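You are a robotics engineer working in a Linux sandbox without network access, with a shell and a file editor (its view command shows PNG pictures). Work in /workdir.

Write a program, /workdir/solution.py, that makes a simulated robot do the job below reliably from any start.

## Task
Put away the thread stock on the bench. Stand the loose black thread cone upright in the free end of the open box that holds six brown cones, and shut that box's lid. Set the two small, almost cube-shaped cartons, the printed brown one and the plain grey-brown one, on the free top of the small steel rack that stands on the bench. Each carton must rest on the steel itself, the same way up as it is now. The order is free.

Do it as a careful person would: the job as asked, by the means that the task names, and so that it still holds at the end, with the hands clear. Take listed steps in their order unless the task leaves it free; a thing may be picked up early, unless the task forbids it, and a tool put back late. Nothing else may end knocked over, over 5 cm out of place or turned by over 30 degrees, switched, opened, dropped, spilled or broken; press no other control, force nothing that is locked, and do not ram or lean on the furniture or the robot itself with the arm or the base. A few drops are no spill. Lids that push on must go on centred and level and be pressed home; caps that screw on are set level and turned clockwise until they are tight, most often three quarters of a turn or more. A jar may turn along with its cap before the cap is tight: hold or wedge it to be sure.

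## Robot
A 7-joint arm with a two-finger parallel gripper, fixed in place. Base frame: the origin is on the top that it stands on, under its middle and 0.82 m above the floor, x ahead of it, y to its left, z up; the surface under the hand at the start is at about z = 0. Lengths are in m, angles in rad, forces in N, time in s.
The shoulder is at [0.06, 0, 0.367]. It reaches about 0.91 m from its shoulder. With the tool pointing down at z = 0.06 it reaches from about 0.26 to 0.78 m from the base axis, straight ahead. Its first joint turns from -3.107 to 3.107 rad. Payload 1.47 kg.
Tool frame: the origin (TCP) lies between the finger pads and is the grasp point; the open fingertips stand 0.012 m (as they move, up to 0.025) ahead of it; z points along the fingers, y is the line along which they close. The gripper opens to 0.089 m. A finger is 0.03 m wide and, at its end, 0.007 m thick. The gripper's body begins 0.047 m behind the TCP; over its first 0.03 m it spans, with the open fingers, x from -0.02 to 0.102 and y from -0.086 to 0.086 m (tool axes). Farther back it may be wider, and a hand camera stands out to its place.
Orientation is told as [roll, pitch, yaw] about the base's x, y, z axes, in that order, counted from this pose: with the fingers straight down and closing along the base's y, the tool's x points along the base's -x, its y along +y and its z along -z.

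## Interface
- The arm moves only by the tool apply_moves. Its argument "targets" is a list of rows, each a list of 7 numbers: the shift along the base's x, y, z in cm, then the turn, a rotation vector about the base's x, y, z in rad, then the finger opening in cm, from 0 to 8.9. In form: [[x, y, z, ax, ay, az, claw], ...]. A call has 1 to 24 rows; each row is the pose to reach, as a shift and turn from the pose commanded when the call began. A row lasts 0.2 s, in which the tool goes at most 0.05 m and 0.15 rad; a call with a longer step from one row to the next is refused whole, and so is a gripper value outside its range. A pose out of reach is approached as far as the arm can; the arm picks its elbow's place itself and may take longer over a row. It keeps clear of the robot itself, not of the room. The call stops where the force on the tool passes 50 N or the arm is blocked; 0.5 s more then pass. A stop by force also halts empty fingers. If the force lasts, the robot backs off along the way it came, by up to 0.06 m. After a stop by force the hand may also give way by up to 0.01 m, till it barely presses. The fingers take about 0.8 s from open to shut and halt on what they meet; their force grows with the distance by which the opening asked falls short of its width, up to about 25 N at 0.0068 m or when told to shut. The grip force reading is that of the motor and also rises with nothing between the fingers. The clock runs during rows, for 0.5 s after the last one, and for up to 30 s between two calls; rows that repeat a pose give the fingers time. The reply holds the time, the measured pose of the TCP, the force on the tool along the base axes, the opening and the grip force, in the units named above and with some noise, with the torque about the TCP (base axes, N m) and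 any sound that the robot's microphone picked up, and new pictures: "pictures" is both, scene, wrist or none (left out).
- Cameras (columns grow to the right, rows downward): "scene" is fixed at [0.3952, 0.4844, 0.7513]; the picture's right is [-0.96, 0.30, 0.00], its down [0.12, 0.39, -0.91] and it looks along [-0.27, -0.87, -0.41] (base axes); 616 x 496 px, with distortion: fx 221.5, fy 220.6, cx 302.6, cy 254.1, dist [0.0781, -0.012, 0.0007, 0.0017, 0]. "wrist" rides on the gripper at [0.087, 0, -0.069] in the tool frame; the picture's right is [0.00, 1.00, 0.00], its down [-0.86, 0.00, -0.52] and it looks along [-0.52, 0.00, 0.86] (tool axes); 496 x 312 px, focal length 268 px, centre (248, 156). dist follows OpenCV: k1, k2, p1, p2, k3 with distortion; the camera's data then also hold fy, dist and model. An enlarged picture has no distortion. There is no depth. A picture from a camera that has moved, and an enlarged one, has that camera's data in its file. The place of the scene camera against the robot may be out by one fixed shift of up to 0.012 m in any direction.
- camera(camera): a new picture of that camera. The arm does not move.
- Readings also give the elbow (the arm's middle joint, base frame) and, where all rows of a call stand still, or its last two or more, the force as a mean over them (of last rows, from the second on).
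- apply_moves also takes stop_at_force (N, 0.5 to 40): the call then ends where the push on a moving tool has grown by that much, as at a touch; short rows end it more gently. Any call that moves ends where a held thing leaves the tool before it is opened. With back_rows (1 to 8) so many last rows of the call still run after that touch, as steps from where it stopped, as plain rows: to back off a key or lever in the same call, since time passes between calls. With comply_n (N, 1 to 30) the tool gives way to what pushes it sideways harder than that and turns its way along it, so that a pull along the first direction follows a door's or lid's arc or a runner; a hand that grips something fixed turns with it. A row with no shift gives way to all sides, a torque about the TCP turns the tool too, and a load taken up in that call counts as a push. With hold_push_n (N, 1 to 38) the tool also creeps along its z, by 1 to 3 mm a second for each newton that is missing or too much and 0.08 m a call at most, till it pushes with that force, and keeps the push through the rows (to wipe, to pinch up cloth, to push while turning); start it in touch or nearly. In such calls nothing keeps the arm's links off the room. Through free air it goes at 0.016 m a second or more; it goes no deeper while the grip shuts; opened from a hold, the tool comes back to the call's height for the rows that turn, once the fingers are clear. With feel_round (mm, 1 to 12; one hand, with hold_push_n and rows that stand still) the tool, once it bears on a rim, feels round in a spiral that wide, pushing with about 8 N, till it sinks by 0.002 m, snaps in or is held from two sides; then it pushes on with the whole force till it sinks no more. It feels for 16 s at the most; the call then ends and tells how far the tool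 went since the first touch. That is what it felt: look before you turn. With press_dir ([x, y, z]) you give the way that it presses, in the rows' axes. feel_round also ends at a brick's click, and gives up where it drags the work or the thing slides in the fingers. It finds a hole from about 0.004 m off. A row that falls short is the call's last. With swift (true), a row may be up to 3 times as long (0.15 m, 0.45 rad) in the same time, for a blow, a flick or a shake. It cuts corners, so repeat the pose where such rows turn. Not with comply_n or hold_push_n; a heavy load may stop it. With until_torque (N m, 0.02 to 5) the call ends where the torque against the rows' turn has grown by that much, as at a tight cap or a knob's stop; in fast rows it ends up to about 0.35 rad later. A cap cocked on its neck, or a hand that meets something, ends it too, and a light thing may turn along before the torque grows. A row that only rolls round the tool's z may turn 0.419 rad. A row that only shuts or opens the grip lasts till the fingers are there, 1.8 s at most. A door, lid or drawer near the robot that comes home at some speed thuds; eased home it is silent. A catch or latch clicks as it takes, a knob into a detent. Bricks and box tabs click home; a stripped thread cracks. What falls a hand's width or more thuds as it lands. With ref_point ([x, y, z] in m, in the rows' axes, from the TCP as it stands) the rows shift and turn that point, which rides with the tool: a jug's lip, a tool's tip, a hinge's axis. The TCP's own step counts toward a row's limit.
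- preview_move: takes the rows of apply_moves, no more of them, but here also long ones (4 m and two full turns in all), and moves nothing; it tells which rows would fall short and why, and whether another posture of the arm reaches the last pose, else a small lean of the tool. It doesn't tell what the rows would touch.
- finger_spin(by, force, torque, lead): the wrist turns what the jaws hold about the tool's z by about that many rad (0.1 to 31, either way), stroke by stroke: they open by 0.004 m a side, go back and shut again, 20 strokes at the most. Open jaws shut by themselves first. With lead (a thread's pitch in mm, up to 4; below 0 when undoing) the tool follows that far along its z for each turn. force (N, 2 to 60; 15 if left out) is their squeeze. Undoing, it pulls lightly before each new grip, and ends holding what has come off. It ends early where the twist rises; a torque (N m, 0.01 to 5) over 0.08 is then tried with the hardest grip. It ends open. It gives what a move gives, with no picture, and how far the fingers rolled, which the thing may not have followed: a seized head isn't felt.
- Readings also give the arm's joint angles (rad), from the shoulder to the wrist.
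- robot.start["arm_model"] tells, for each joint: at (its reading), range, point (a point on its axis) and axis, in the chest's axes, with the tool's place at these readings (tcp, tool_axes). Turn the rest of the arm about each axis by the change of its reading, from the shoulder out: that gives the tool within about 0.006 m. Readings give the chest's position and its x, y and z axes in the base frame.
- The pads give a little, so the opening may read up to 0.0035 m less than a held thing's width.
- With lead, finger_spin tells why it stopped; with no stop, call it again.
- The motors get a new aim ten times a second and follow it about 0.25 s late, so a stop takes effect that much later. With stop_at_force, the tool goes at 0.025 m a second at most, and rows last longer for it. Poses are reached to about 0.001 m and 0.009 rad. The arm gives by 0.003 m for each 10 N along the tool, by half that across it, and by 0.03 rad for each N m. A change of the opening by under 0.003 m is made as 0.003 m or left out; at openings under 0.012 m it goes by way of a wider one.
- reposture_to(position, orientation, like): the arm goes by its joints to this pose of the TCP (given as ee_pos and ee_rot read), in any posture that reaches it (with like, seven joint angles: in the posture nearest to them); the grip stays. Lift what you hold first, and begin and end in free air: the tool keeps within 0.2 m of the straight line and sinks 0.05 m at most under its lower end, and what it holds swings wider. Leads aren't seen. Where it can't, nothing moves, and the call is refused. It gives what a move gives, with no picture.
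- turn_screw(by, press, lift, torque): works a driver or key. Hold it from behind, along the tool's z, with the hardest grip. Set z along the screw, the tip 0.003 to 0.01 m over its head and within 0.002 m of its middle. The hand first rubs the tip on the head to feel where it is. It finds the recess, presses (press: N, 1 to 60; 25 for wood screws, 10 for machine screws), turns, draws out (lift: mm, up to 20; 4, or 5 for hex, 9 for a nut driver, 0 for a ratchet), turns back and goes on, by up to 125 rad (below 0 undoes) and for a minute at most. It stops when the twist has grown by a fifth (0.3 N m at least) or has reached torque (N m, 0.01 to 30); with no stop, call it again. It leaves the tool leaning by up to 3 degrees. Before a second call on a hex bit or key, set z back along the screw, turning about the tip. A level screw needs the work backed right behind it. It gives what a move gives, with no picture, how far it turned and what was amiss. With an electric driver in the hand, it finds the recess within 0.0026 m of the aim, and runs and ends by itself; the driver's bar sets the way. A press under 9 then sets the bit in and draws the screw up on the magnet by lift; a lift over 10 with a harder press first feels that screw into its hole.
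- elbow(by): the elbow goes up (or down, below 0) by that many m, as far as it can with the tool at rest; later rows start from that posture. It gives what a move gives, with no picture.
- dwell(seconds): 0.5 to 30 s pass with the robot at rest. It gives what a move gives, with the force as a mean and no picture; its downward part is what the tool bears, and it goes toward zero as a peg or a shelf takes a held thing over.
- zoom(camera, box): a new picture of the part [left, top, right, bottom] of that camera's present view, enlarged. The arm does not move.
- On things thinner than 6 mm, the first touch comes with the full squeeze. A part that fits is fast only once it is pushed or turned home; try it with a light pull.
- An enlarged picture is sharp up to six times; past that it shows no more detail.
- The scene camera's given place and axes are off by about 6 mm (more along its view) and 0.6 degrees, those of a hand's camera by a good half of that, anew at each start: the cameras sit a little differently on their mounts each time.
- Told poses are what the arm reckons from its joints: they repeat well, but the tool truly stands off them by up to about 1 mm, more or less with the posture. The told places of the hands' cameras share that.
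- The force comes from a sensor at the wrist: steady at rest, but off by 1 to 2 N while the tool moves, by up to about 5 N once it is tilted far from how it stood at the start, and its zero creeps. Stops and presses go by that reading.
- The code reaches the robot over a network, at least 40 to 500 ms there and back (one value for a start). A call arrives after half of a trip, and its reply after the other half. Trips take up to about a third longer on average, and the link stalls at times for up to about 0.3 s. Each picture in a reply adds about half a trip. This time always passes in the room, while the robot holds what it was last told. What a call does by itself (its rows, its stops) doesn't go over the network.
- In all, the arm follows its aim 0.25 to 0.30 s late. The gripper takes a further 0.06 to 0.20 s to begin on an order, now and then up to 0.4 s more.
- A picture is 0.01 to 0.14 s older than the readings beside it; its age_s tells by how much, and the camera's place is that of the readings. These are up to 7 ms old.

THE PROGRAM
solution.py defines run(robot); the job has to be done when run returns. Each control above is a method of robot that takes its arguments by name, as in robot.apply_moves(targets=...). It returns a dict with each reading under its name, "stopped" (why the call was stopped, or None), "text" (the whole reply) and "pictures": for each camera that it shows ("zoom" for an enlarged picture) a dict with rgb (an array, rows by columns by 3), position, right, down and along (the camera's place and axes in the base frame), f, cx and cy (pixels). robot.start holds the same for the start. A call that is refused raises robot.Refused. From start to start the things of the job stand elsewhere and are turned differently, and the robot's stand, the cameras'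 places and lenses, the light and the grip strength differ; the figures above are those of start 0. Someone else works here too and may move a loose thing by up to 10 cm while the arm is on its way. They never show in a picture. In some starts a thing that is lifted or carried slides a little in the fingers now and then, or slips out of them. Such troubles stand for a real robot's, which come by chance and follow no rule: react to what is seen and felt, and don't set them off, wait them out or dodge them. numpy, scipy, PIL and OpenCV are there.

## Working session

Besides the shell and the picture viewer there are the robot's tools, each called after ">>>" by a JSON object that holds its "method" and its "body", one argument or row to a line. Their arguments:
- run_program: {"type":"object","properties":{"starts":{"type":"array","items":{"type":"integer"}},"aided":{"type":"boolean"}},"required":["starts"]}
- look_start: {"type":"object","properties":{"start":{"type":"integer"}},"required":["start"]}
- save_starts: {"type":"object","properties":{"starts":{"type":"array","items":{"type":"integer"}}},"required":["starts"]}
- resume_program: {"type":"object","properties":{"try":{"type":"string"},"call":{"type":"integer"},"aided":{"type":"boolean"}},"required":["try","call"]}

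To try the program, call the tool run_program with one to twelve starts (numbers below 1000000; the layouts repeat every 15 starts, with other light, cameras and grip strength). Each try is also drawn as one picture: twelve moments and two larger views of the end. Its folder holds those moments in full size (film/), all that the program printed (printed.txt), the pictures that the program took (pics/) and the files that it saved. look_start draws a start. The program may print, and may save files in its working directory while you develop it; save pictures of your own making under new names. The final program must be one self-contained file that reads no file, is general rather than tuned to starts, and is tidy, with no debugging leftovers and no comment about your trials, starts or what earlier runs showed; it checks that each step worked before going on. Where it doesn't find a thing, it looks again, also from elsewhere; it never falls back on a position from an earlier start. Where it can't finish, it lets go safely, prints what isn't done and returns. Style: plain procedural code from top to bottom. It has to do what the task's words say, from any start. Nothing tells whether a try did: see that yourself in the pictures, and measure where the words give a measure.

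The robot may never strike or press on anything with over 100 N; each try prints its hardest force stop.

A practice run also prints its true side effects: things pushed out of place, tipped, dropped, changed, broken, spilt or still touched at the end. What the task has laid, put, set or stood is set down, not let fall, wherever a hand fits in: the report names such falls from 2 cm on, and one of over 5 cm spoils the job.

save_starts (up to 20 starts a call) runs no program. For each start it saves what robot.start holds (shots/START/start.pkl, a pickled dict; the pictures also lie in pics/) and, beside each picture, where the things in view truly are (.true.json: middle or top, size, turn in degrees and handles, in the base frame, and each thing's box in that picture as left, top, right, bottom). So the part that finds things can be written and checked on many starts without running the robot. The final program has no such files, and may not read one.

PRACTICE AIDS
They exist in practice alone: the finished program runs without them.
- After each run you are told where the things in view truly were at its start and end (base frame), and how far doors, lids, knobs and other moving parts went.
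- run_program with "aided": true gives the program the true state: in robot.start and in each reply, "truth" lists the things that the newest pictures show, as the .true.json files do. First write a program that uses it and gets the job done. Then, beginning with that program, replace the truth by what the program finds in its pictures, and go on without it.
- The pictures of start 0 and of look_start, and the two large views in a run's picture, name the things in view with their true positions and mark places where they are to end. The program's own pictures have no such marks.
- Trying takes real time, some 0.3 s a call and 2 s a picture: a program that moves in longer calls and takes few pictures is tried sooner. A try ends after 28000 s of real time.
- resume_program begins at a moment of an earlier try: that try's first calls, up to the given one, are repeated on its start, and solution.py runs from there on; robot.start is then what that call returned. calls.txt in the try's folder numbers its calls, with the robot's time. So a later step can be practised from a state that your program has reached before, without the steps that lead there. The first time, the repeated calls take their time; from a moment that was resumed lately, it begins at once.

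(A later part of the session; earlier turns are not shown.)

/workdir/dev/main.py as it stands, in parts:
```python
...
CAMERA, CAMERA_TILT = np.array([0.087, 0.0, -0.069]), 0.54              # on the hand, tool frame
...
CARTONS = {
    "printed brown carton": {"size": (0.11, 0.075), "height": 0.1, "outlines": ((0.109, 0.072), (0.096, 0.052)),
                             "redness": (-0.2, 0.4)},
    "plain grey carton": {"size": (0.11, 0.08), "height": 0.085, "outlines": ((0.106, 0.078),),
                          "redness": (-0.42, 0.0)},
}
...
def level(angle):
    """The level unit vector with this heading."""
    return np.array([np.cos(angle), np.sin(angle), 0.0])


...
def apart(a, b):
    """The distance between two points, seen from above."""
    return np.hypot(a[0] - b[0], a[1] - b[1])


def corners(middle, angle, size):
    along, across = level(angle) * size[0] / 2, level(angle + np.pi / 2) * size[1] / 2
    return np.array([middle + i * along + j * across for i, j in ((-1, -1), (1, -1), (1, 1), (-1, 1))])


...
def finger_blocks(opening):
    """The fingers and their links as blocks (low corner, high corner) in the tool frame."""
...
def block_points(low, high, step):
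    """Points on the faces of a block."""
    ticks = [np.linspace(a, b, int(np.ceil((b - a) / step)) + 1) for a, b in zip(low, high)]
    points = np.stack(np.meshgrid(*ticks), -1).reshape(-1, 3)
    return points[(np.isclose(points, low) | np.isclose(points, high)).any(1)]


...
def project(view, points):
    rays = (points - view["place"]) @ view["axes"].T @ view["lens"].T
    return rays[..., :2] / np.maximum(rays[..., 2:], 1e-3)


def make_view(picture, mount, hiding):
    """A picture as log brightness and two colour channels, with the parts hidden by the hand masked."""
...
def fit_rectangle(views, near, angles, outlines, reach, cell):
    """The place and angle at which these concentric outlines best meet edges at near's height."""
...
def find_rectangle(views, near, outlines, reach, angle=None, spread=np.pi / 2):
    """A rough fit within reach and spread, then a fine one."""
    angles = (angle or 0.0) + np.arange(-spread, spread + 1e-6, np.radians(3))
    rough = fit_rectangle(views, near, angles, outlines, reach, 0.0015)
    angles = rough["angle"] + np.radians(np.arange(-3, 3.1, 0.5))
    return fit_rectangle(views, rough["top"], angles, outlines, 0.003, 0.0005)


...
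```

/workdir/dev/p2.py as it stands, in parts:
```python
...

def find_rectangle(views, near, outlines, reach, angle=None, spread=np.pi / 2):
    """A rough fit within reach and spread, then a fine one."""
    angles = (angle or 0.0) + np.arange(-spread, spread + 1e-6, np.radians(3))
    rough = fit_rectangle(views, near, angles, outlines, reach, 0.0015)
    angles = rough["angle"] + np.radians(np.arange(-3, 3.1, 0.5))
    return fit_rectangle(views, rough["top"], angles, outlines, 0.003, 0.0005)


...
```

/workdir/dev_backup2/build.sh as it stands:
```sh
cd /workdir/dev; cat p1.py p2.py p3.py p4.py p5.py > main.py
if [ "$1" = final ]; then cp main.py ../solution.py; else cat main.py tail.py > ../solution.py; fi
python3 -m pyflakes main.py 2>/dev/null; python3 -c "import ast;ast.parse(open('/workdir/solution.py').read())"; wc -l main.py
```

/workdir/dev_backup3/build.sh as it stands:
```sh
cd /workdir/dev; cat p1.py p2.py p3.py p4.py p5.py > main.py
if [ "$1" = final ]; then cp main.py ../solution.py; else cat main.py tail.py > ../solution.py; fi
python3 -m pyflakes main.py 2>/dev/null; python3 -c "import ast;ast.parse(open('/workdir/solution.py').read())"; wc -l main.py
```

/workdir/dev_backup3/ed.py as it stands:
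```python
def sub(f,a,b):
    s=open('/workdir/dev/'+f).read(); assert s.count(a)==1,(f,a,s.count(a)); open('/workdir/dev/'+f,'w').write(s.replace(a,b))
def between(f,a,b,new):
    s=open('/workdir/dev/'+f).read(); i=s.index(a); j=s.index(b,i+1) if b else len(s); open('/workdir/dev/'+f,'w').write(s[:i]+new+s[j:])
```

```bash
cd /workdir; cat > dev/pv.py <<'EOF'
import sys,glob,json,os; sys.path.insert(0,'/workdir/dev')
from main import *
from PIL import Image
np.set_printoptions(precision=3,suppress=True,linewidth=200)
CAM=np.array([[0,1,0],[-np.cos(CAMERA_TILT),0,-np.sin(CAMERA_TILT)],[-np.sin(CAMERA_TILT),0,np.cos(CAMERA_TILT)]])
def load(f):
    p=json.load(open(f)); p['rgb']=np.array(Image.open(f[:-4]+'png').convert('RGB'))
    A=np.array([p[k] for k in('right','down','along')]); axes=Rotation.from_matrix(A.T@CAM).as_matrix()
    return p,(np.array(p['position'])-axes@CAMERA,axes)
def view_of(f,mount,opening):
    p,(pos,axes)=load(f)
    return make_view(p,np.array(mount,float),[pos+block_points(*b,1.0)@axes.T for b in finger_blocks(opening)])
def wrists(d): return sorted(glob.glob(d+'/pics/*_wrist.json'))
EOF
python3 - <<'EOF'
import sys; sys.path.insert(0,'/workdir/dev')
from pv import *
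fs=[f for f in wrists('runs/034_start106') if np.linalg.norm(load(f)[1][0]-[0.0632,-0.2188,0.1347])<0.006]
print(fs)
mount=[-0.0006,0.0025,0.0048,0.0064,0.0003,-0.0002]
thing={'top':np.array([0.0632,-0.2687,0.081]),'angle':1.558}; o=CARTONS['plain grey carton']['outlines']
v=view_of(fs[0],mount,0.0888)
here=find_rectangle([v],thing['top'],o,0.008,thing['angle'],0.1); anyw=fit_rectangle([v],thing['top'],np.radians(np.arange(0,180,3)),o,0.1,0.0015)
print(here,anyw)
im=load(fs[0])[0]['rgb'].copy()
for r,c in((here,(0,255,0)),(anyw,(255,0,0))): cv2.polylines(im,[project(v,corners(r['top'],r['angle'],o[0])).astype(np.int32)],True,c,1)
Image.fromarray(im).save('/tmp/v.png')
EOF
```

```text
['runs/034_start106/pics/191_wrist.json', 'runs/034_start106/pics/218_wrist.json', 'runs/034_start106/pics/249_wrist.json', 'runs/034_start106/pics/276_wrist.json', 'runs/034_start106/pics/305_wrist.json', 'runs/034_start106/pics/332_wrist.json']
{'score': 0.4846230149269104, 'top': array([ 0.063, -0.27 ,  0.081]), 'angle': np.float64(1.5627197551196599)} {'score': 0.5466632843017578, 'top': array([ 0.006, -0.236,  0.081]), 'angle': np.float64(1.4660765716752369)}
```

View /tmp/v.png

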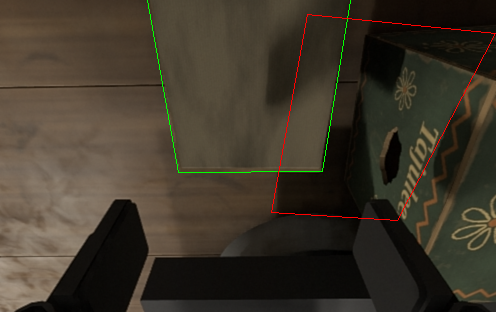

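```bash
cd /workdir/dev; cat > e_tmp.py <<'EOF'
from ed import *
sub('p2.py','def find_rectangle(','''def shown_share(view, top, angle, size):
    """The share of a rectangle's outline that the view shows."""
    ends = corners(top, angle, size)
    pixels = project(view, np.linspace(ends, np.roll(ends, 1, 0), 12))
    return np.mean(cv2.remap(view["weight"], np.float32(pixels), None, cv2.INTER_LINEAR) > 0.05)


def find_rectangle(''')
EOF
python3 e_tmp.py; sh build.sh; cd ..; cat > dev/d27.py <<'EOF'
import sys,re,ast,pickle; sys.path.insert(0,'/workdir/dev')
from pv import *
cv2.setNumThreads(1)
rng=np.random.default_rng(0); out=[]
for d in sys.argv[2:]:
    L=open(d+'/log.txt').read().split('\n'); W=[(f,load(f)[1]) for f in wrists(d)]; used=-1; name=None; mount=None
    for i,l in enumerate(L):
        if l.startswith('> find_things'): mount=ast.literal_eval(re.search(r'array\((\[.*?\])',l)[1])
        if l.startswith('> plan_carton '): name=re.search(r"'(.*?)'",l)[1]
        if l.startswith('> confirm_outline (') and name:
            top=np.array(ast.literal_eval(re.search(r'array\((\[.*?\])',l)[1])); ang=float(re.search(r'float64\((.*?)\)',l)[1])
            r=[x for x in L[:i] if x.startswith('  [')][-1]; pos=np.array(ast.literal_eval(re.search(r'pos=(\[.*?\])',r)[1])); w=float(re.search(r' w=(\S+)',r)[1])
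            k=min((j for j in range(len(W)) if j>used and np.linalg.norm(W[j][1][0]-pos)<0.003),default=None)
            if k is None: continue
            used=k; v=view_of(W[k][0],mount,w); o=CARTONS[name]['outlines']
            anyw=fit_rectangle([v],top,np.radians(np.arange(0,180,3)),o,0.1,0.0015)
            for m in range(4):
                t=top+(level(ang+rng.integers(4)*np.pi/2+rng.normal()*0.15)*rng.uniform(0.03,0.08) if m else 0)
                h=find_rectangle([v],t,o,0.008,ang,0.1)
                out.append((m>0,h['score'],shown_share(v,h['top'],h['angle'],o[0]),anyw['score'],apart(anyw['top'],top),name[:5],W[k][0]))
pickle.dump(out,open(sys.argv[1],'wb'))
EOF
(timeout 560 python3 dev/d27.py /tmp/o1.pkl runs/032_start{43,72,75,76,77,78,79,80,81} runs/029* > /tmp/a.txt 2>&1 &) ; timeout 560 python3 dev/d27.py /tmp/o2.pkl runs/032_start{82,83,84} runs/034* runs/026_start{65,66,67,68} > /tmp/b.txt 2>&1; sleep 30; cat /tmp/a.txt /tmp/b.txt; python3 - <<'EOF'
import pickle,numpy as np
o=pickle.load(open('/tmp/o1.pkl','rb'))+pickle.load(open('/tmp/o2.pkl','rb'))
A=np.array([x[:5] for x in o],float); T=A[A[:,0]==0]; M=A[A[:,0]==1]
print(len(T),len(M)); print('true score',np.percentile(T[:,1],[0,5,50]).round(2),'shown',np.percentile(T[:,2],[0,5,25,50]).round(2),'norm',np.percentile(T[:,1]/T[:,2],[0,5,50]).round(2))
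print('moved score',np.percentile(M[:,1],[50,95,100]).round(2),'norm',np.percentile(M[:,1]/np.maximum(M[:,2],.6),[50,95,100]).round(2))
for nm,f in (('old',lambda X:X[:,1]-np.maximum(0.25,X[:,3]-0.05)),('new',lambda X:X[:,1]/np.maximum(X[:,2],.6)-np.maximum(0.25,X[:,3]-0.05)),('new.75',lambda X:X[:,1]/np.maximum(X[:,2],.75)-np.maximum(0.25,X[:,3]-0.05))):
    print(nm,'true margin',np.sort(f(T))[:6].round(2),'missed',(f(M)>=0).sum())
print([ (round(x[1],2),round(x[2],2),round(x[3],2),x[5],x[6][5:-11]) for x in o if not x[0] and x[4]>0.02])
EOF
```

```text
1536 main.py
144 432
true score [0.49 0.58 0.72] shown [0.58 0.65 1.   1.  ] norm [0.49 0.63 0.72]
moved score [0.36 0.52 0.59] norm [0.4  0.57 0.66]
old true margin [0.05 0.06 0.06 0.06 0.06 0.07] missed 1
new true margin [0.07 0.08 0.08 0.08 0.08 0.09] missed 12
new.75 true margin [0.07 0.08 0.08 0.08 0.08 0.09] missed 8
[(0.62, np.float64(1.0), 0.55, 'plain', '032_start79/pics/196'), (0.63, np.float64(1.0), 0.59, 'plain', '032_start81/pics/157'), (0.58, np.float64(0.58), 0.54, 'plain', '029_start43/pics/247'), (0.56, np.float64(0.6), 0.55, 'plain', '034_start106/pics/188'), (0.56, np.float64(0.58), 0.53, 'plain', '034_start106/pics/216'), (0.56, np.float64(0.6), 0.56, 'plain', '034_start106/pics/247'), (0.56, np.float64(0.6), 0.55, 'plain', '034_start106/pics/274'), (0.56, np.float64(0.58), 0.56, 'plain', '034_start106/pics/303'), (0.56, np.float64(0.58), 0.54, 'plain', '034_start106/pics/330'), (0.64, np.float64(1.0), 0.59, 'plain', '026_start66/pics/177')]
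```

```bash
cd /workdir; ls; ls dev; wc -l dev/p*.py; cat dev/build.sh; cat dev/ed.py
```

```text
dev
dev_backup1
dev_backup2
dev_backup3
pics
runs
shots
solution.py
start0
v
build.sh
common.py
d1.py
d10.py
d11.py
d12.py
d13.py
d14.py
d15.py
d16.py
d17.py
d18.py
d19.py
d2.py
d20.py
d21.py
d22.py
d23.py
d24.py
d25.py
d26.py
d27.py
d3.py
d4.py
d5.py
d6.py
d7.py
d8.py
d9.py
droptest.py
e_tmp.py
ed.py
ev.py
hand.py
k1.py
lying.pkl
main.py
main_old.py
mc.py
mont.py
motion.py
mount12.npy
mount2.npy
mount3.npy
mount7.npy
nook.py
p1.py
p2.py
p3.py
p4.py
p5.py
pv.py
rackslip.py
s0.pkl
s11.pkl
s12.pkl
s14.pkl
s2.pkl
s3.pkl
s7.pkl
scene0.pkl
scene11.pkl
scene12.pkl
scene2.pkl
scene3.pkl
scene7.pkl
sl.py
sm.py
t1.py
t2.py
t3.py
tail.py
topple.py
vis0.py
vis1.py
vis2.py
  293 dev/p1.py
  110 dev/p2.py
  248 dev/p3.py
  250 dev/p4.py
  635 dev/p5.py
   13 dev/pv.py
 1549 total
cd /workdir/dev; cat p1.py p2.py p3.py p4.py p5.py > main.py
if [ "$1" = final ]; then cp main.py ../solution.py; else cat main.py tail.py > ../solution.py; fi
python3 -m pyflakes main.py 2>/dev/null; python3 -c "import ast;ast.parse(open('/workdir/solution.py').read())"; wc -l main.py
def sub(f,a,b):
    s=open('/workdir/dev/'+f).read(); assert s.count(a)==1,(f,a,s.count(a)); open('/workdir/dev/'+f,'w').write(s.replace(a,b))
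def between(f,a,b,new):
    s=open('/workdir/dev/'+f).read(); i=s.index(a); j=s.index(b,i+1) if b else len(s); open('/workdir/dev/'+f,'w').write(s[:i]+new+s[j:])
```

```bash
cd /workdir; cat dev/p1.py dev/p2.py
```

```text
"""Put away the thread stock: the black cone into its box, the lid shut, two cartons onto the rack.

The hand camera surveys the bench from many places.  Its pictures are laid over one another on
level planes, where only what truly lies at that height comes out sharp.  This gives a height map
and the places of the things.  Grasps and paths are chosen by their clearance in that map, and each
step is checked by touch and by a new look.
"""
from contextlib import suppress
from itertools import product

import cv2
import numpy as np
from scipy import ndimage
from scipy.optimize import least_squares
from scipy.spatial.transform import Rotation, Slerp

# The robot (m).
SHOULDER = np.array([0.06, 0.0, 0.367])
WRIST_BACK, WRIST_OFFSET = 0.247, 0.076       # from the TCP to the wrist: along the tool, across it
UPPER_ARM, FOREARM = 0.298, 0.351             # from the shoulder to the elbow, and on to the wrist
UPPER_ARM_SKEW, FOREARM_SKEW = 0.177, 0.222   # rad, between these lines and the links' axes
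WRIST_RANGE = (0.14, 0.64)                    # comfortable distances from the shoulder to the wrist
PLATE_TOP, PLATE_SIZE = np.array([0.002, 0.043, 0.1]), (0.276, 0.348)   # the plate that carries the arm
CAMERA, CAMERA_TILT = np.array([0.087, 0.0, -0.069]), 0.54              # on the hand, tool frame
OPEN = 0.089
SWING_RADII = (0.32, 0.42)                    # wide swings keep within these distances from the arm's axis
FOLD_RADIUS = 0.3                             # with the wrist nearer to that axis, the elbow folds far back
EASY_ROLL = 2.6                               # rad, of the last joint
BEARING_RANGE = (-2.1, 1.5)                   # rad, where the hand works; farther left the arm nears the mast

# The things (m).
CONE, LID = "black cone", "lid"
CONE_HEIGHT, CONE_RADIUS = 0.083, 0.0225
CONE_GRASP_HEIGHT, CONE_WIDTH = 0.068, 0.038
CONE_OPENING, LYING_OPENING = 0.053, 0.058
LYING_HEIGHT, LYING_TILT = 0.019, 1.675       # its middle and its axis (rad from upright) when it has fallen over
TUBE_RADIUS = 0.0076
BOX_SIZE, BOX_WALL, BOX_RIM, BOX_FLOOR = (0.26, 0.106), 0.004, 0.097, 0.003
BROWN_CONE_TOP, OTHER_CONE_TOP = 0.093, 0.107
LID_LENGTH = 0.105
RACK_FREE_SIZE, RACK_SHEET, RACK_LEG = (0.285, 0.194), 0.025, 0.024
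RACK_SLOTS = (-0.038, 0.084)                  # the cartons' places, from the middle toward the front
CARTON_GRASP_DEPTH, CARTON_SQUEEZE = 0.025, 0.005
SIDESTEPS = (0.0, 0.04, 0.08)                 # how far in under the rack's edge a grasp may lead
SLIDE = 0.04                                  # a held thing may hang this much lower than it was taken
TOP_SAG = 0.004                               # a carton's top edges lie this much under its middle
CARTONS = {
    "printed brown carton": {"size": (0.11, 0.075), "height": 0.1, "outlines": ((0.109, 0.072), (0.096, 0.052)),
                             "redness": (-0.2, 0.4)},
    "plain grey carton": {"size": (0.11, 0.08), "height": 0.085, "outlines": ((0.106, 0.078),),
                          "redness": (-0.42, 0.0)},
}
THINGS = ("rack", "box", CONE, *CARTONS)

MARGINS = (0.03, 0.02, 0.014, 0.01, 0.006, 0.004, 0.002, 0.0)
ROOM = {"map": np.array([[0.002, 0.0, -1.0], [0.0, 0.002, -1.0]]), "shape": (1001, 1001), "cell": 0.002}
HOPELESS = -0.04                              # poses rated lower collide or are out of reach
TRIES, SURVEYS = 8, 4
UP = np.array([0.0, 0.0, 1.0])
FLIP = np.diag([1.0, -1.0, -1.0])
ZERO_ORIENTATION = np.diag([-1.0, 1.0, -1.0])


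# ---------------------------------------------------------------- geometry

def wrap(angle):
    return (angle + np.pi) % (2 * np.pi) - np.pi


def turn(vector):
    return Rotation.from_rotvec(vector).as_matrix()


def level(angle):
    """The level unit vector with this heading."""
    return np.array([np.cos(angle), np.sin(angle), 0.0])


def heading_of(vector):
    return np.arctan2(vector[1], vector[0])


def at_height(point, z):
    return np.array([point[0], point[1], z])


def apart(a, b):
    """The distance between two points, seen from above."""
    return np.hypot(a[0] - b[0], a[1] - b[1])


def corners(middle, angle, size):
    along, across = level(angle) * size[0] / 2, level(angle + np.pi / 2) * size[1] / 2
    return np.array([middle + i * along + j * across for i, j in ((-1, -1), (1, -1), (1, 1), (-1, 1))])


def within(thing, size, point):
    """Whether a point lies over a rectangle of this size about the thing's top."""
    return bool((abs(turn(-UP * thing["angle"]) @ (point - thing["top"]))[:2] < np.array(size) / 2).all())


def hand_axes(heading, lean=0.0):
    """Tool axes with the camera toward the heading and the hand leaning that way by lean."""
    return turn(UP * heading) @ turn([0.0, lean, 0.0]) @ FLIP


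def fingertip_reach(opening):
    return 0.025 - 0.013 * (opening / OPEN) ** 3


def finger_blocks(opening):
    """The fingers and their links as blocks (low corner, high corner) in the tool frame."""
    tip, half = fingertip_reach(opening), opening / 2
    parts = ((0.016, 0.007, 0.0, 0.04), (0.012, 0.014, 0.01, 0.04), (0.016, 0.02, 0.036, 0.06),
             (0.009, 0.034, 0.053, 0.08), (0.009, 0.051 - 0.008 * (opening / OPEN) ** 3, 0.066, 0.1))
    return [((-wide, min(side * half, side * (half + thick)), tip - far),
             (wide, max(side * half, side * (half + thick)), tip - near))
            for side in (-1, 1) for wide, thick, near, far in parts]


def block_points(low, high, step):
    """Points on the faces of a block."""
    ticks = [np.linspace(a, b, int(np.ceil((b - a) / step)) + 1) for a, b in zip(low, high)]
    points = np.stack(np.meshgrid(*ticks), -1).reshape(-1, 3)
    return points[(np.isclose(points, low) | np.isclose(points, high)).any(1)]


def hand_points(opening):
    """Points on the outside of the hand, its camera and the wrist, in the tool frame."""
    body = (((-0.024, -0.05, -0.09), (0.024, 0.05, -0.053)), ((-0.038, -0.048, -0.16), (0.038, 0.048, -0.085)),
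            ((-0.057, -0.018, -0.127), (-0.03, 0.018, -0.085)), ((0.03, -0.005, -0.13), (0.075, 0.005, -0.085)),
            ((0.07, -0.018, -0.11), (0.11, 0.018, -0.06)), ((-0.05, -0.055, -0.3), (0.05, 0.055, -0.15)))
    return np.vstack([block_points(*block, 0.008) for block in finger_blocks(opening)]
                     + [block_points(*block, 0.014) for block in body])


# ---------------------------------------------------------------- pictures

def set_mount(view, mount):
    """Correct a view's told camera place by the mount's error (shift, turn; camera axes)."""
    view["axes"] = turn(mount[3:]) @ view["told_axes"]
    view["place"] = view["told_place"] + view["told_axes"].T @ mount[:3]


def project(view, points):
    rays = (points - view["place"]) @ view["axes"].T @ view["lens"].T
    return rays[..., :2] / np.maximum(rays[..., 2:], 1e-3)


def make_view(picture, mount, hiding):
    """A picture as log brightness and two colour channels, with the parts hidden by the hand masked."""
    log = np.log(picture["rgb"].astype(np.float32) + 12)
    mix = np.float32([[1 / 3, 1, -1], [1 / 3, 0, 2], [1 / 3, -1, -1]])
    view = {"colour": log @ mix, "told_place": np.array(picture["position"], float),
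            "told_axes": Rotation.from_matrix([picture[k] for k in ("right", "down", "along")]).as_matrix(),
            "lens": np.array([[picture["f"], 0, picture["cx"] - 0.5],
                              [0, picture["f"], picture["cy"] - 0.5], [0, 0, 1]])}
    set_mount(view, mount)
    free = np.ones(log.shape[:2], np.uint8)
    for points in hiding:
        cv2.fillConvexPoly(free, cv2.convexHull(project(view, points).clip(-2000, 2000).astype(np.int32)), 0)
    depth = cv2.distanceTransform(np.pad(free, 1), cv2.DIST_L2, 3)[1:-1, 1:-1]
    view["weight"] = np.clip((depth - 3) / 14, 0, 1) ** 2
    return view


def make_grid(middle, half_size, cell, angle=0.0):
    """A level raster; "map" takes (column, row, 1) to (x, y)."""
    shape = tuple(2 * int(np.ceil(half / cell)) + 1 for half in np.broadcast_to(half_size, 2))
    steps = turn(UP * angle)[:2, :2] * cell
    origin = np.asarray(middle)[:2] - steps @ (np.array(shape) - 1) / 2
    return {"map": np.column_stack([steps, origin]), "shape": shape, "cell": cell}


def grid_point(grid, column, row, z):
    return np.append(grid["map"] @ [column, row, 1], z)


def grid_cells(grid, points):
    return (np.asarray(points)[..., :2] - grid["map"][:, 2]) @ np.linalg.inv(grid["map"][:, :2]).T


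def homography(view, grid, z):
    rays = np.vstack([grid["map"], [0, 0, z]]) - np.outer(view["place"], [0, 0, 1])
    return view["lens"] @ view["axes"] @ rays


def lay_flat(view, image, grid, z):
    """The view's image as it would lie on the level plane at height z."""
    return cv2.warpPerspective(image, homography(view, grid, z), grid["shape"],
                               flags=cv2.INTER_LINEAR | cv2.WARP_INVERSE_MAP)


def overlay(views, grid, z):
    """The mean of the views on a level plane, and how many of them saw each cell."""
    total = sum(lay_flat(view, np.dstack([view["colour"] * view["weight"][..., None], view["weight"]]), grid, z)
                for view in views)
    return total[..., :3] / (total[..., 3:] + 1e-6), total[..., 3]


def blur(image, sigma):
    return cv2.GaussianBlur(image, (0, 0), sigma)


def texture(view):
    """The view's fine detail at an even contrast, and as a fourth channel where it is valid."""
    if "texture" not in view:
        valid = (view["weight"] > 0.1).astype(np.float32)[..., None]
        detail = blur(view["colour"], 1.0)
        detail = (detail - blur(detail * valid, 4) / (blur(valid, 4)[..., None] + 1e-3)) * valid
        detail /= np.sqrt(blur((detail ** 2).sum(2), 3) + 0.012 ** 2)[..., None]
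        view["texture"] = np.dstack([detail, valid])
    return view["texture"]


def agreement(views, grid, z, window):
    """How well the views agree about each cell if it lies at height z (1 is perfect)."""
    total = np.zeros(grid["shape"][::-1] + (4,), np.float32)
    squares = np.zeros_like(total)
    for view in views:
        layer = lay_flat(view, texture(view), grid, z)
        cv2.accumulate(layer, total)
        cv2.accumulateSquare(layer, squares)
    channels = np.float32([1, 1, 1, 0])
    own = squares @ channels
    shared = (total * total) @ channels - own
    return cv2.blur(shared, window) / (cv2.blur(own * np.maximum(total[..., 3] - 1, 0), window) + 0.15 * len(views))


def bench_matches(views, grid):
    """Patches of the bench top found in two views: (view, view, pixels, pixels) for each pair."""
    flats = [np.clip(lay_flat(view, texture(view)[..., 0].copy(), grid, 0) * 50 + 128, 0, 255).astype(np.uint8)
             for view in views]
    masks = [cv2.erode(np.uint8(lay_flat(view, view["weight"], grid, 0) > 0.1), np.ones((25, 25))) for view in views]
    matches = []
    for i in range(len(views)):
        for j in range(i):
            shared = masks[i] & masks[j]
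            if shared.sum() <= 15000:
                continue
            here = cv2.goodFeaturesToTrack(flats[i], 100, 0.02, 12, mask=shared, blockSize=9)
            if here is None:
                continue
            there, found, _ = cv2.calcOpticalFlowPyrLK(flats[i], flats[j], here, None, winSize=(25, 25), maxLevel=1)
            good = [k for k in np.flatnonzero(found[:, 0] & (np.linalg.norm(here - there, axis=2)[:, 0] < 10))
                    if cv2.matchTemplate(cv2.getRectSubPix(flats[i], (25, 25), tuple(here[k, 0])),
                                         cv2.getRectSubPix(flats[j], (25, 25), tuple(there[k, 0])),
                                         cv2.TM_CCOEFF_NORMED)[0, 0] > 0.7]
            if good:
                pixels = [cv2.perspectiveTransform(cells[good].astype(float), homography(view, grid, 0))[:, 0]
                          for view, cells in ((views[i], here), (views[j], there))]
                matches.append((views[i], views[j], *pixels))
    return matches


def on_bench(view, pixels):
    rays = np.column_stack([pixels, np.ones(len(pixels))]) @ np.linalg.inv(view["lens"]).T @ view["axes"]
    return view["place"][:2] - rays[:, :2] * view["place"][2] / rays[:, 2:]


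def covered_grid(views, cell):
    """A raster over what the views show within the arm's reach."""
    places = np.array([view["place"][:2] for view in views])
    low = np.maximum(places.min(0) - 0.45, SHOULDER[:2] - 0.9)
    high = np.minimum(places.max(0) + 0.45, SHOULDER[:2] + 0.9)
    return make_grid((low + high) / 2, (high - low) / 2, cell)


def calibrate(views, mount):
    """The error of the camera's mount that makes the views agree about the bench top."""
    matches = bench_matches(views, covered_grid(views, 0.002))

    def misfit(guess):
        for view in views:
            set_mount(view, guess)
        gaps = [(on_bench(a, here) - on_bench(b, there)).ravel() / 0.001 for a, b, here, there in matches]
        return np.concatenate(gaps + [guess / np.repeat([0.005, 0.007], 3)])

    mount = least_squares(misfit, mount, loss="cauchy", f_scale=0.7, x_scale=0.003).x
    misfit(mount)
    return mount


def measure_heights(views):
    """A height map of the bench, with the views' agreement as its trust."""
    grid = covered_grid(views, 0.004)
    height = np.zeros(grid["shape"][::-1], np.float32)
    trust = np.zeros_like(height)
    for z in np.arange(0.0, 0.4, 0.005):
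        score = agreement(views, grid, z, (5, 5))
        height[score > trust] = z
        trust = np.maximum(trust, score)
    return {"grid": grid, "height": height, "trust": trust}


# ---------------------------------------------------------------- finding things

def peaks(score, spacing, floor, count):
    """(column, row, value) of the strongest local maxima."""
    rows, columns = np.nonzero((score >= ndimage.maximum_filter(score, spacing)) & (score > floor))
    found = []
    for k in np.argsort(-score[rows, columns]):
        if len(found) < count and all(np.hypot(columns[k] - c, rows[k] - r) > spacing / 2 for c, r, _ in found):
            found.append((columns[k], rows[k], float(score[rows[k], columns[k]])))
    return found


def fit_rectangle(views, near, angles, outlines, reach, cell):
    """The place and angle at which these concentric outlines best meet edges at near's height."""
    grid = make_grid(near, reach * 1.42 + np.hypot(*outlines[0]) / 2 + 0.01, cell)
    colour, seen = overlay(views, grid, near[2])
    colour = blur(colour, max(0.001 / cell, 0.6))
    valid = cv2.erode(np.float32(seen > 0.05), np.ones((3, 3)), iterations=int(np.ceil(0.003 / cell)))
    slopes = [cv2.Sobel(colour, -1, 1 - k, k) / (8 * cell) * 0.005 * valid[..., None] for k in (0, 1)]
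    best = {"score": -1.0}
    for angle in angles:
        local = make_grid(near, np.array(outlines[0]) / 2 + reach + 0.004, cell, angle)
        to_grid = np.column_stack([turn(UP * angle)[:2, :2], grid_cells(grid, local["map"][:, 2])])
        middle, window = (np.array(local["shape"]) - 1) / 2, (2 * int(reach / cell) + 1,) * 2
        halves = []
        for axis in (0, 1):
            normal = level(angle + axis * np.pi / 2)
            slope = cv2.warpAffine(np.dstack([slopes[0] * float(normal[0]) + slopes[1] * float(normal[1]), valid]),
                                   to_grid, local["shape"], flags=cv2.INTER_LINEAR | cv2.WARP_INVERSE_MAP)
            for size in outlines:
                run_length = 2 * int(size[1 - axis] * 0.22 / cell) + 1
                mean = cv2.blur(slope, (1, run_length) if axis == 0 else (run_length, 1))
                step = np.linalg.norm(mean[..., :3], axis=2) / np.maximum(mean[..., 3], 0.5)
                strength = step / (step + 0.2)
                for side in (-0.5, 0.5):
                    for half in (-0.24, 0.24):
                        shift = np.array([side, half] if axis == 0 else [half, side]) * size / cell
                        halves.append(cv2.getRectSubPix(strength, window, tuple(middle + shift)))
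        _, score, _, spot = cv2.minMaxLoc(np.mean(halves, 0))
        if score > best["score"]:
            column, row = middle + spot - (np.array(window) - 1) / 2
            best = {"score": score, "top": grid_point(local, column, row, near[2]), "angle": angle}
    return best


def shown_share(view, top, angle, size):
    """The share of a rectangle's outline that the view shows."""
    ends = corners(top, angle, size)
    pixels = project(view, np.linspace(ends, np.roll(ends, 1, 0), 12))
    return np.mean(cv2.remap(view["weight"], np.float32(pixels), None, cv2.INTER_LINEAR) > 0.05)


def find_rectangle(views, near, outlines, reach, angle=None, spread=np.pi / 2):
    """A rough fit within reach and spread, then a fine one."""
    angles = (angle or 0.0) + np.arange(-spread, spread + 1e-6, np.radians(3))
    rough = fit_rectangle(views, near, angles, outlines, reach, 0.0015)
    angles = rough["angle"] + np.radians(np.arange(-3, 3.1, 0.5))
    return fit_rectangle(views, rough["top"], angles, outlines, 0.003, 0.0005)


def mean_colour(views, top, angle, size):
    colour, seen = overlay(views, make_grid(top, np.array(size) / 2, 0.002, angle), top[2])
    return np.median(colour[seen > 0.05], 0) if (seen > 0.05).any() else np.zeros(3)


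def share_at(heights, z, tolerance):
    """For each cell of the height map, 1 if it is trusted to lie at height z."""
    return np.float32((abs(heights["height"] - z) < tolerance) & (heights["trust"] > 0.3))


def mean_inside(grid, image, top, angle, size):
    inside = np.zeros(image.shape, np.uint8)
    cv2.fillConvexPoly(inside, grid_cells(grid, corners(top, angle, size)).round().astype(np.int32), 1)
    return float(image[inside > 0].mean()) if inside.any() else 0.0


def find_tubes(views, grid, z, dark_thread):
    """The open tops of cone tubes at height z: a light ring round a dark hole, and how clear each is."""
    colour, seen = overlay(views, grid, z)
    light = blur(colour[..., 0], max(0.001 / grid["cell"], 0.5))

    def circle(radius):
        shifts = [level(angle)[:2] * radius / grid["cell"] for angle in np.arange(12) * np.pi / 6]
        return np.array([cv2.warpAffine(light, np.column_stack([np.eye(2), shift]), grid["shape"]) for shift in shifts])

    ring = circle(TUBE_RADIUS)
    score = ring.min(0) - blur(colour[..., 0], 0.002 / grid["cell"])
    if dark_thread:
        score = np.minimum(score, 2 * (ring.mean(0) - np.sort(circle(0.0135), 0)[:8].mean(0)))
    spacing = 2 * int(0.012 / grid["cell"]) + 1
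    score *= cv2.erode(np.float32(seen > 0.05), np.ones((spacing, spacing)))
    return [(grid_point(grid, column, row, z), value) for column, row, value in peaks(score, spacing, 0.2, 20)]


def line_strength(views, start, end):
    """How clearly the views show an edge along this line (0 to 1)."""
    strengths = []
    for view in views:
        pixels = project(view, np.linspace(start, end, 40)[4:-4])
        run = pixels[-1] - pixels[0]
        normal = np.array([-run[1], run[0]]) / (np.linalg.norm(run) + 1e-9)
        sides = np.float32([pixels - 1.5 * normal, pixels + 1.5 * normal])
        valid = cv2.remap(view["weight"], sides, None, cv2.INTER_LINEAR).min(0) > 0.05
        if valid.sum() >= 12 and np.linalg.norm(run) > 12:
            colours = cv2.remap(view["colour"], sides, None, cv2.INTER_LINEAR)
            step = np.linalg.norm((colours[1] - colours[0])[valid].mean(0))
            strengths.append(step / (step + 0.2))
    return np.mean(strengths) if strengths else 0.0
```

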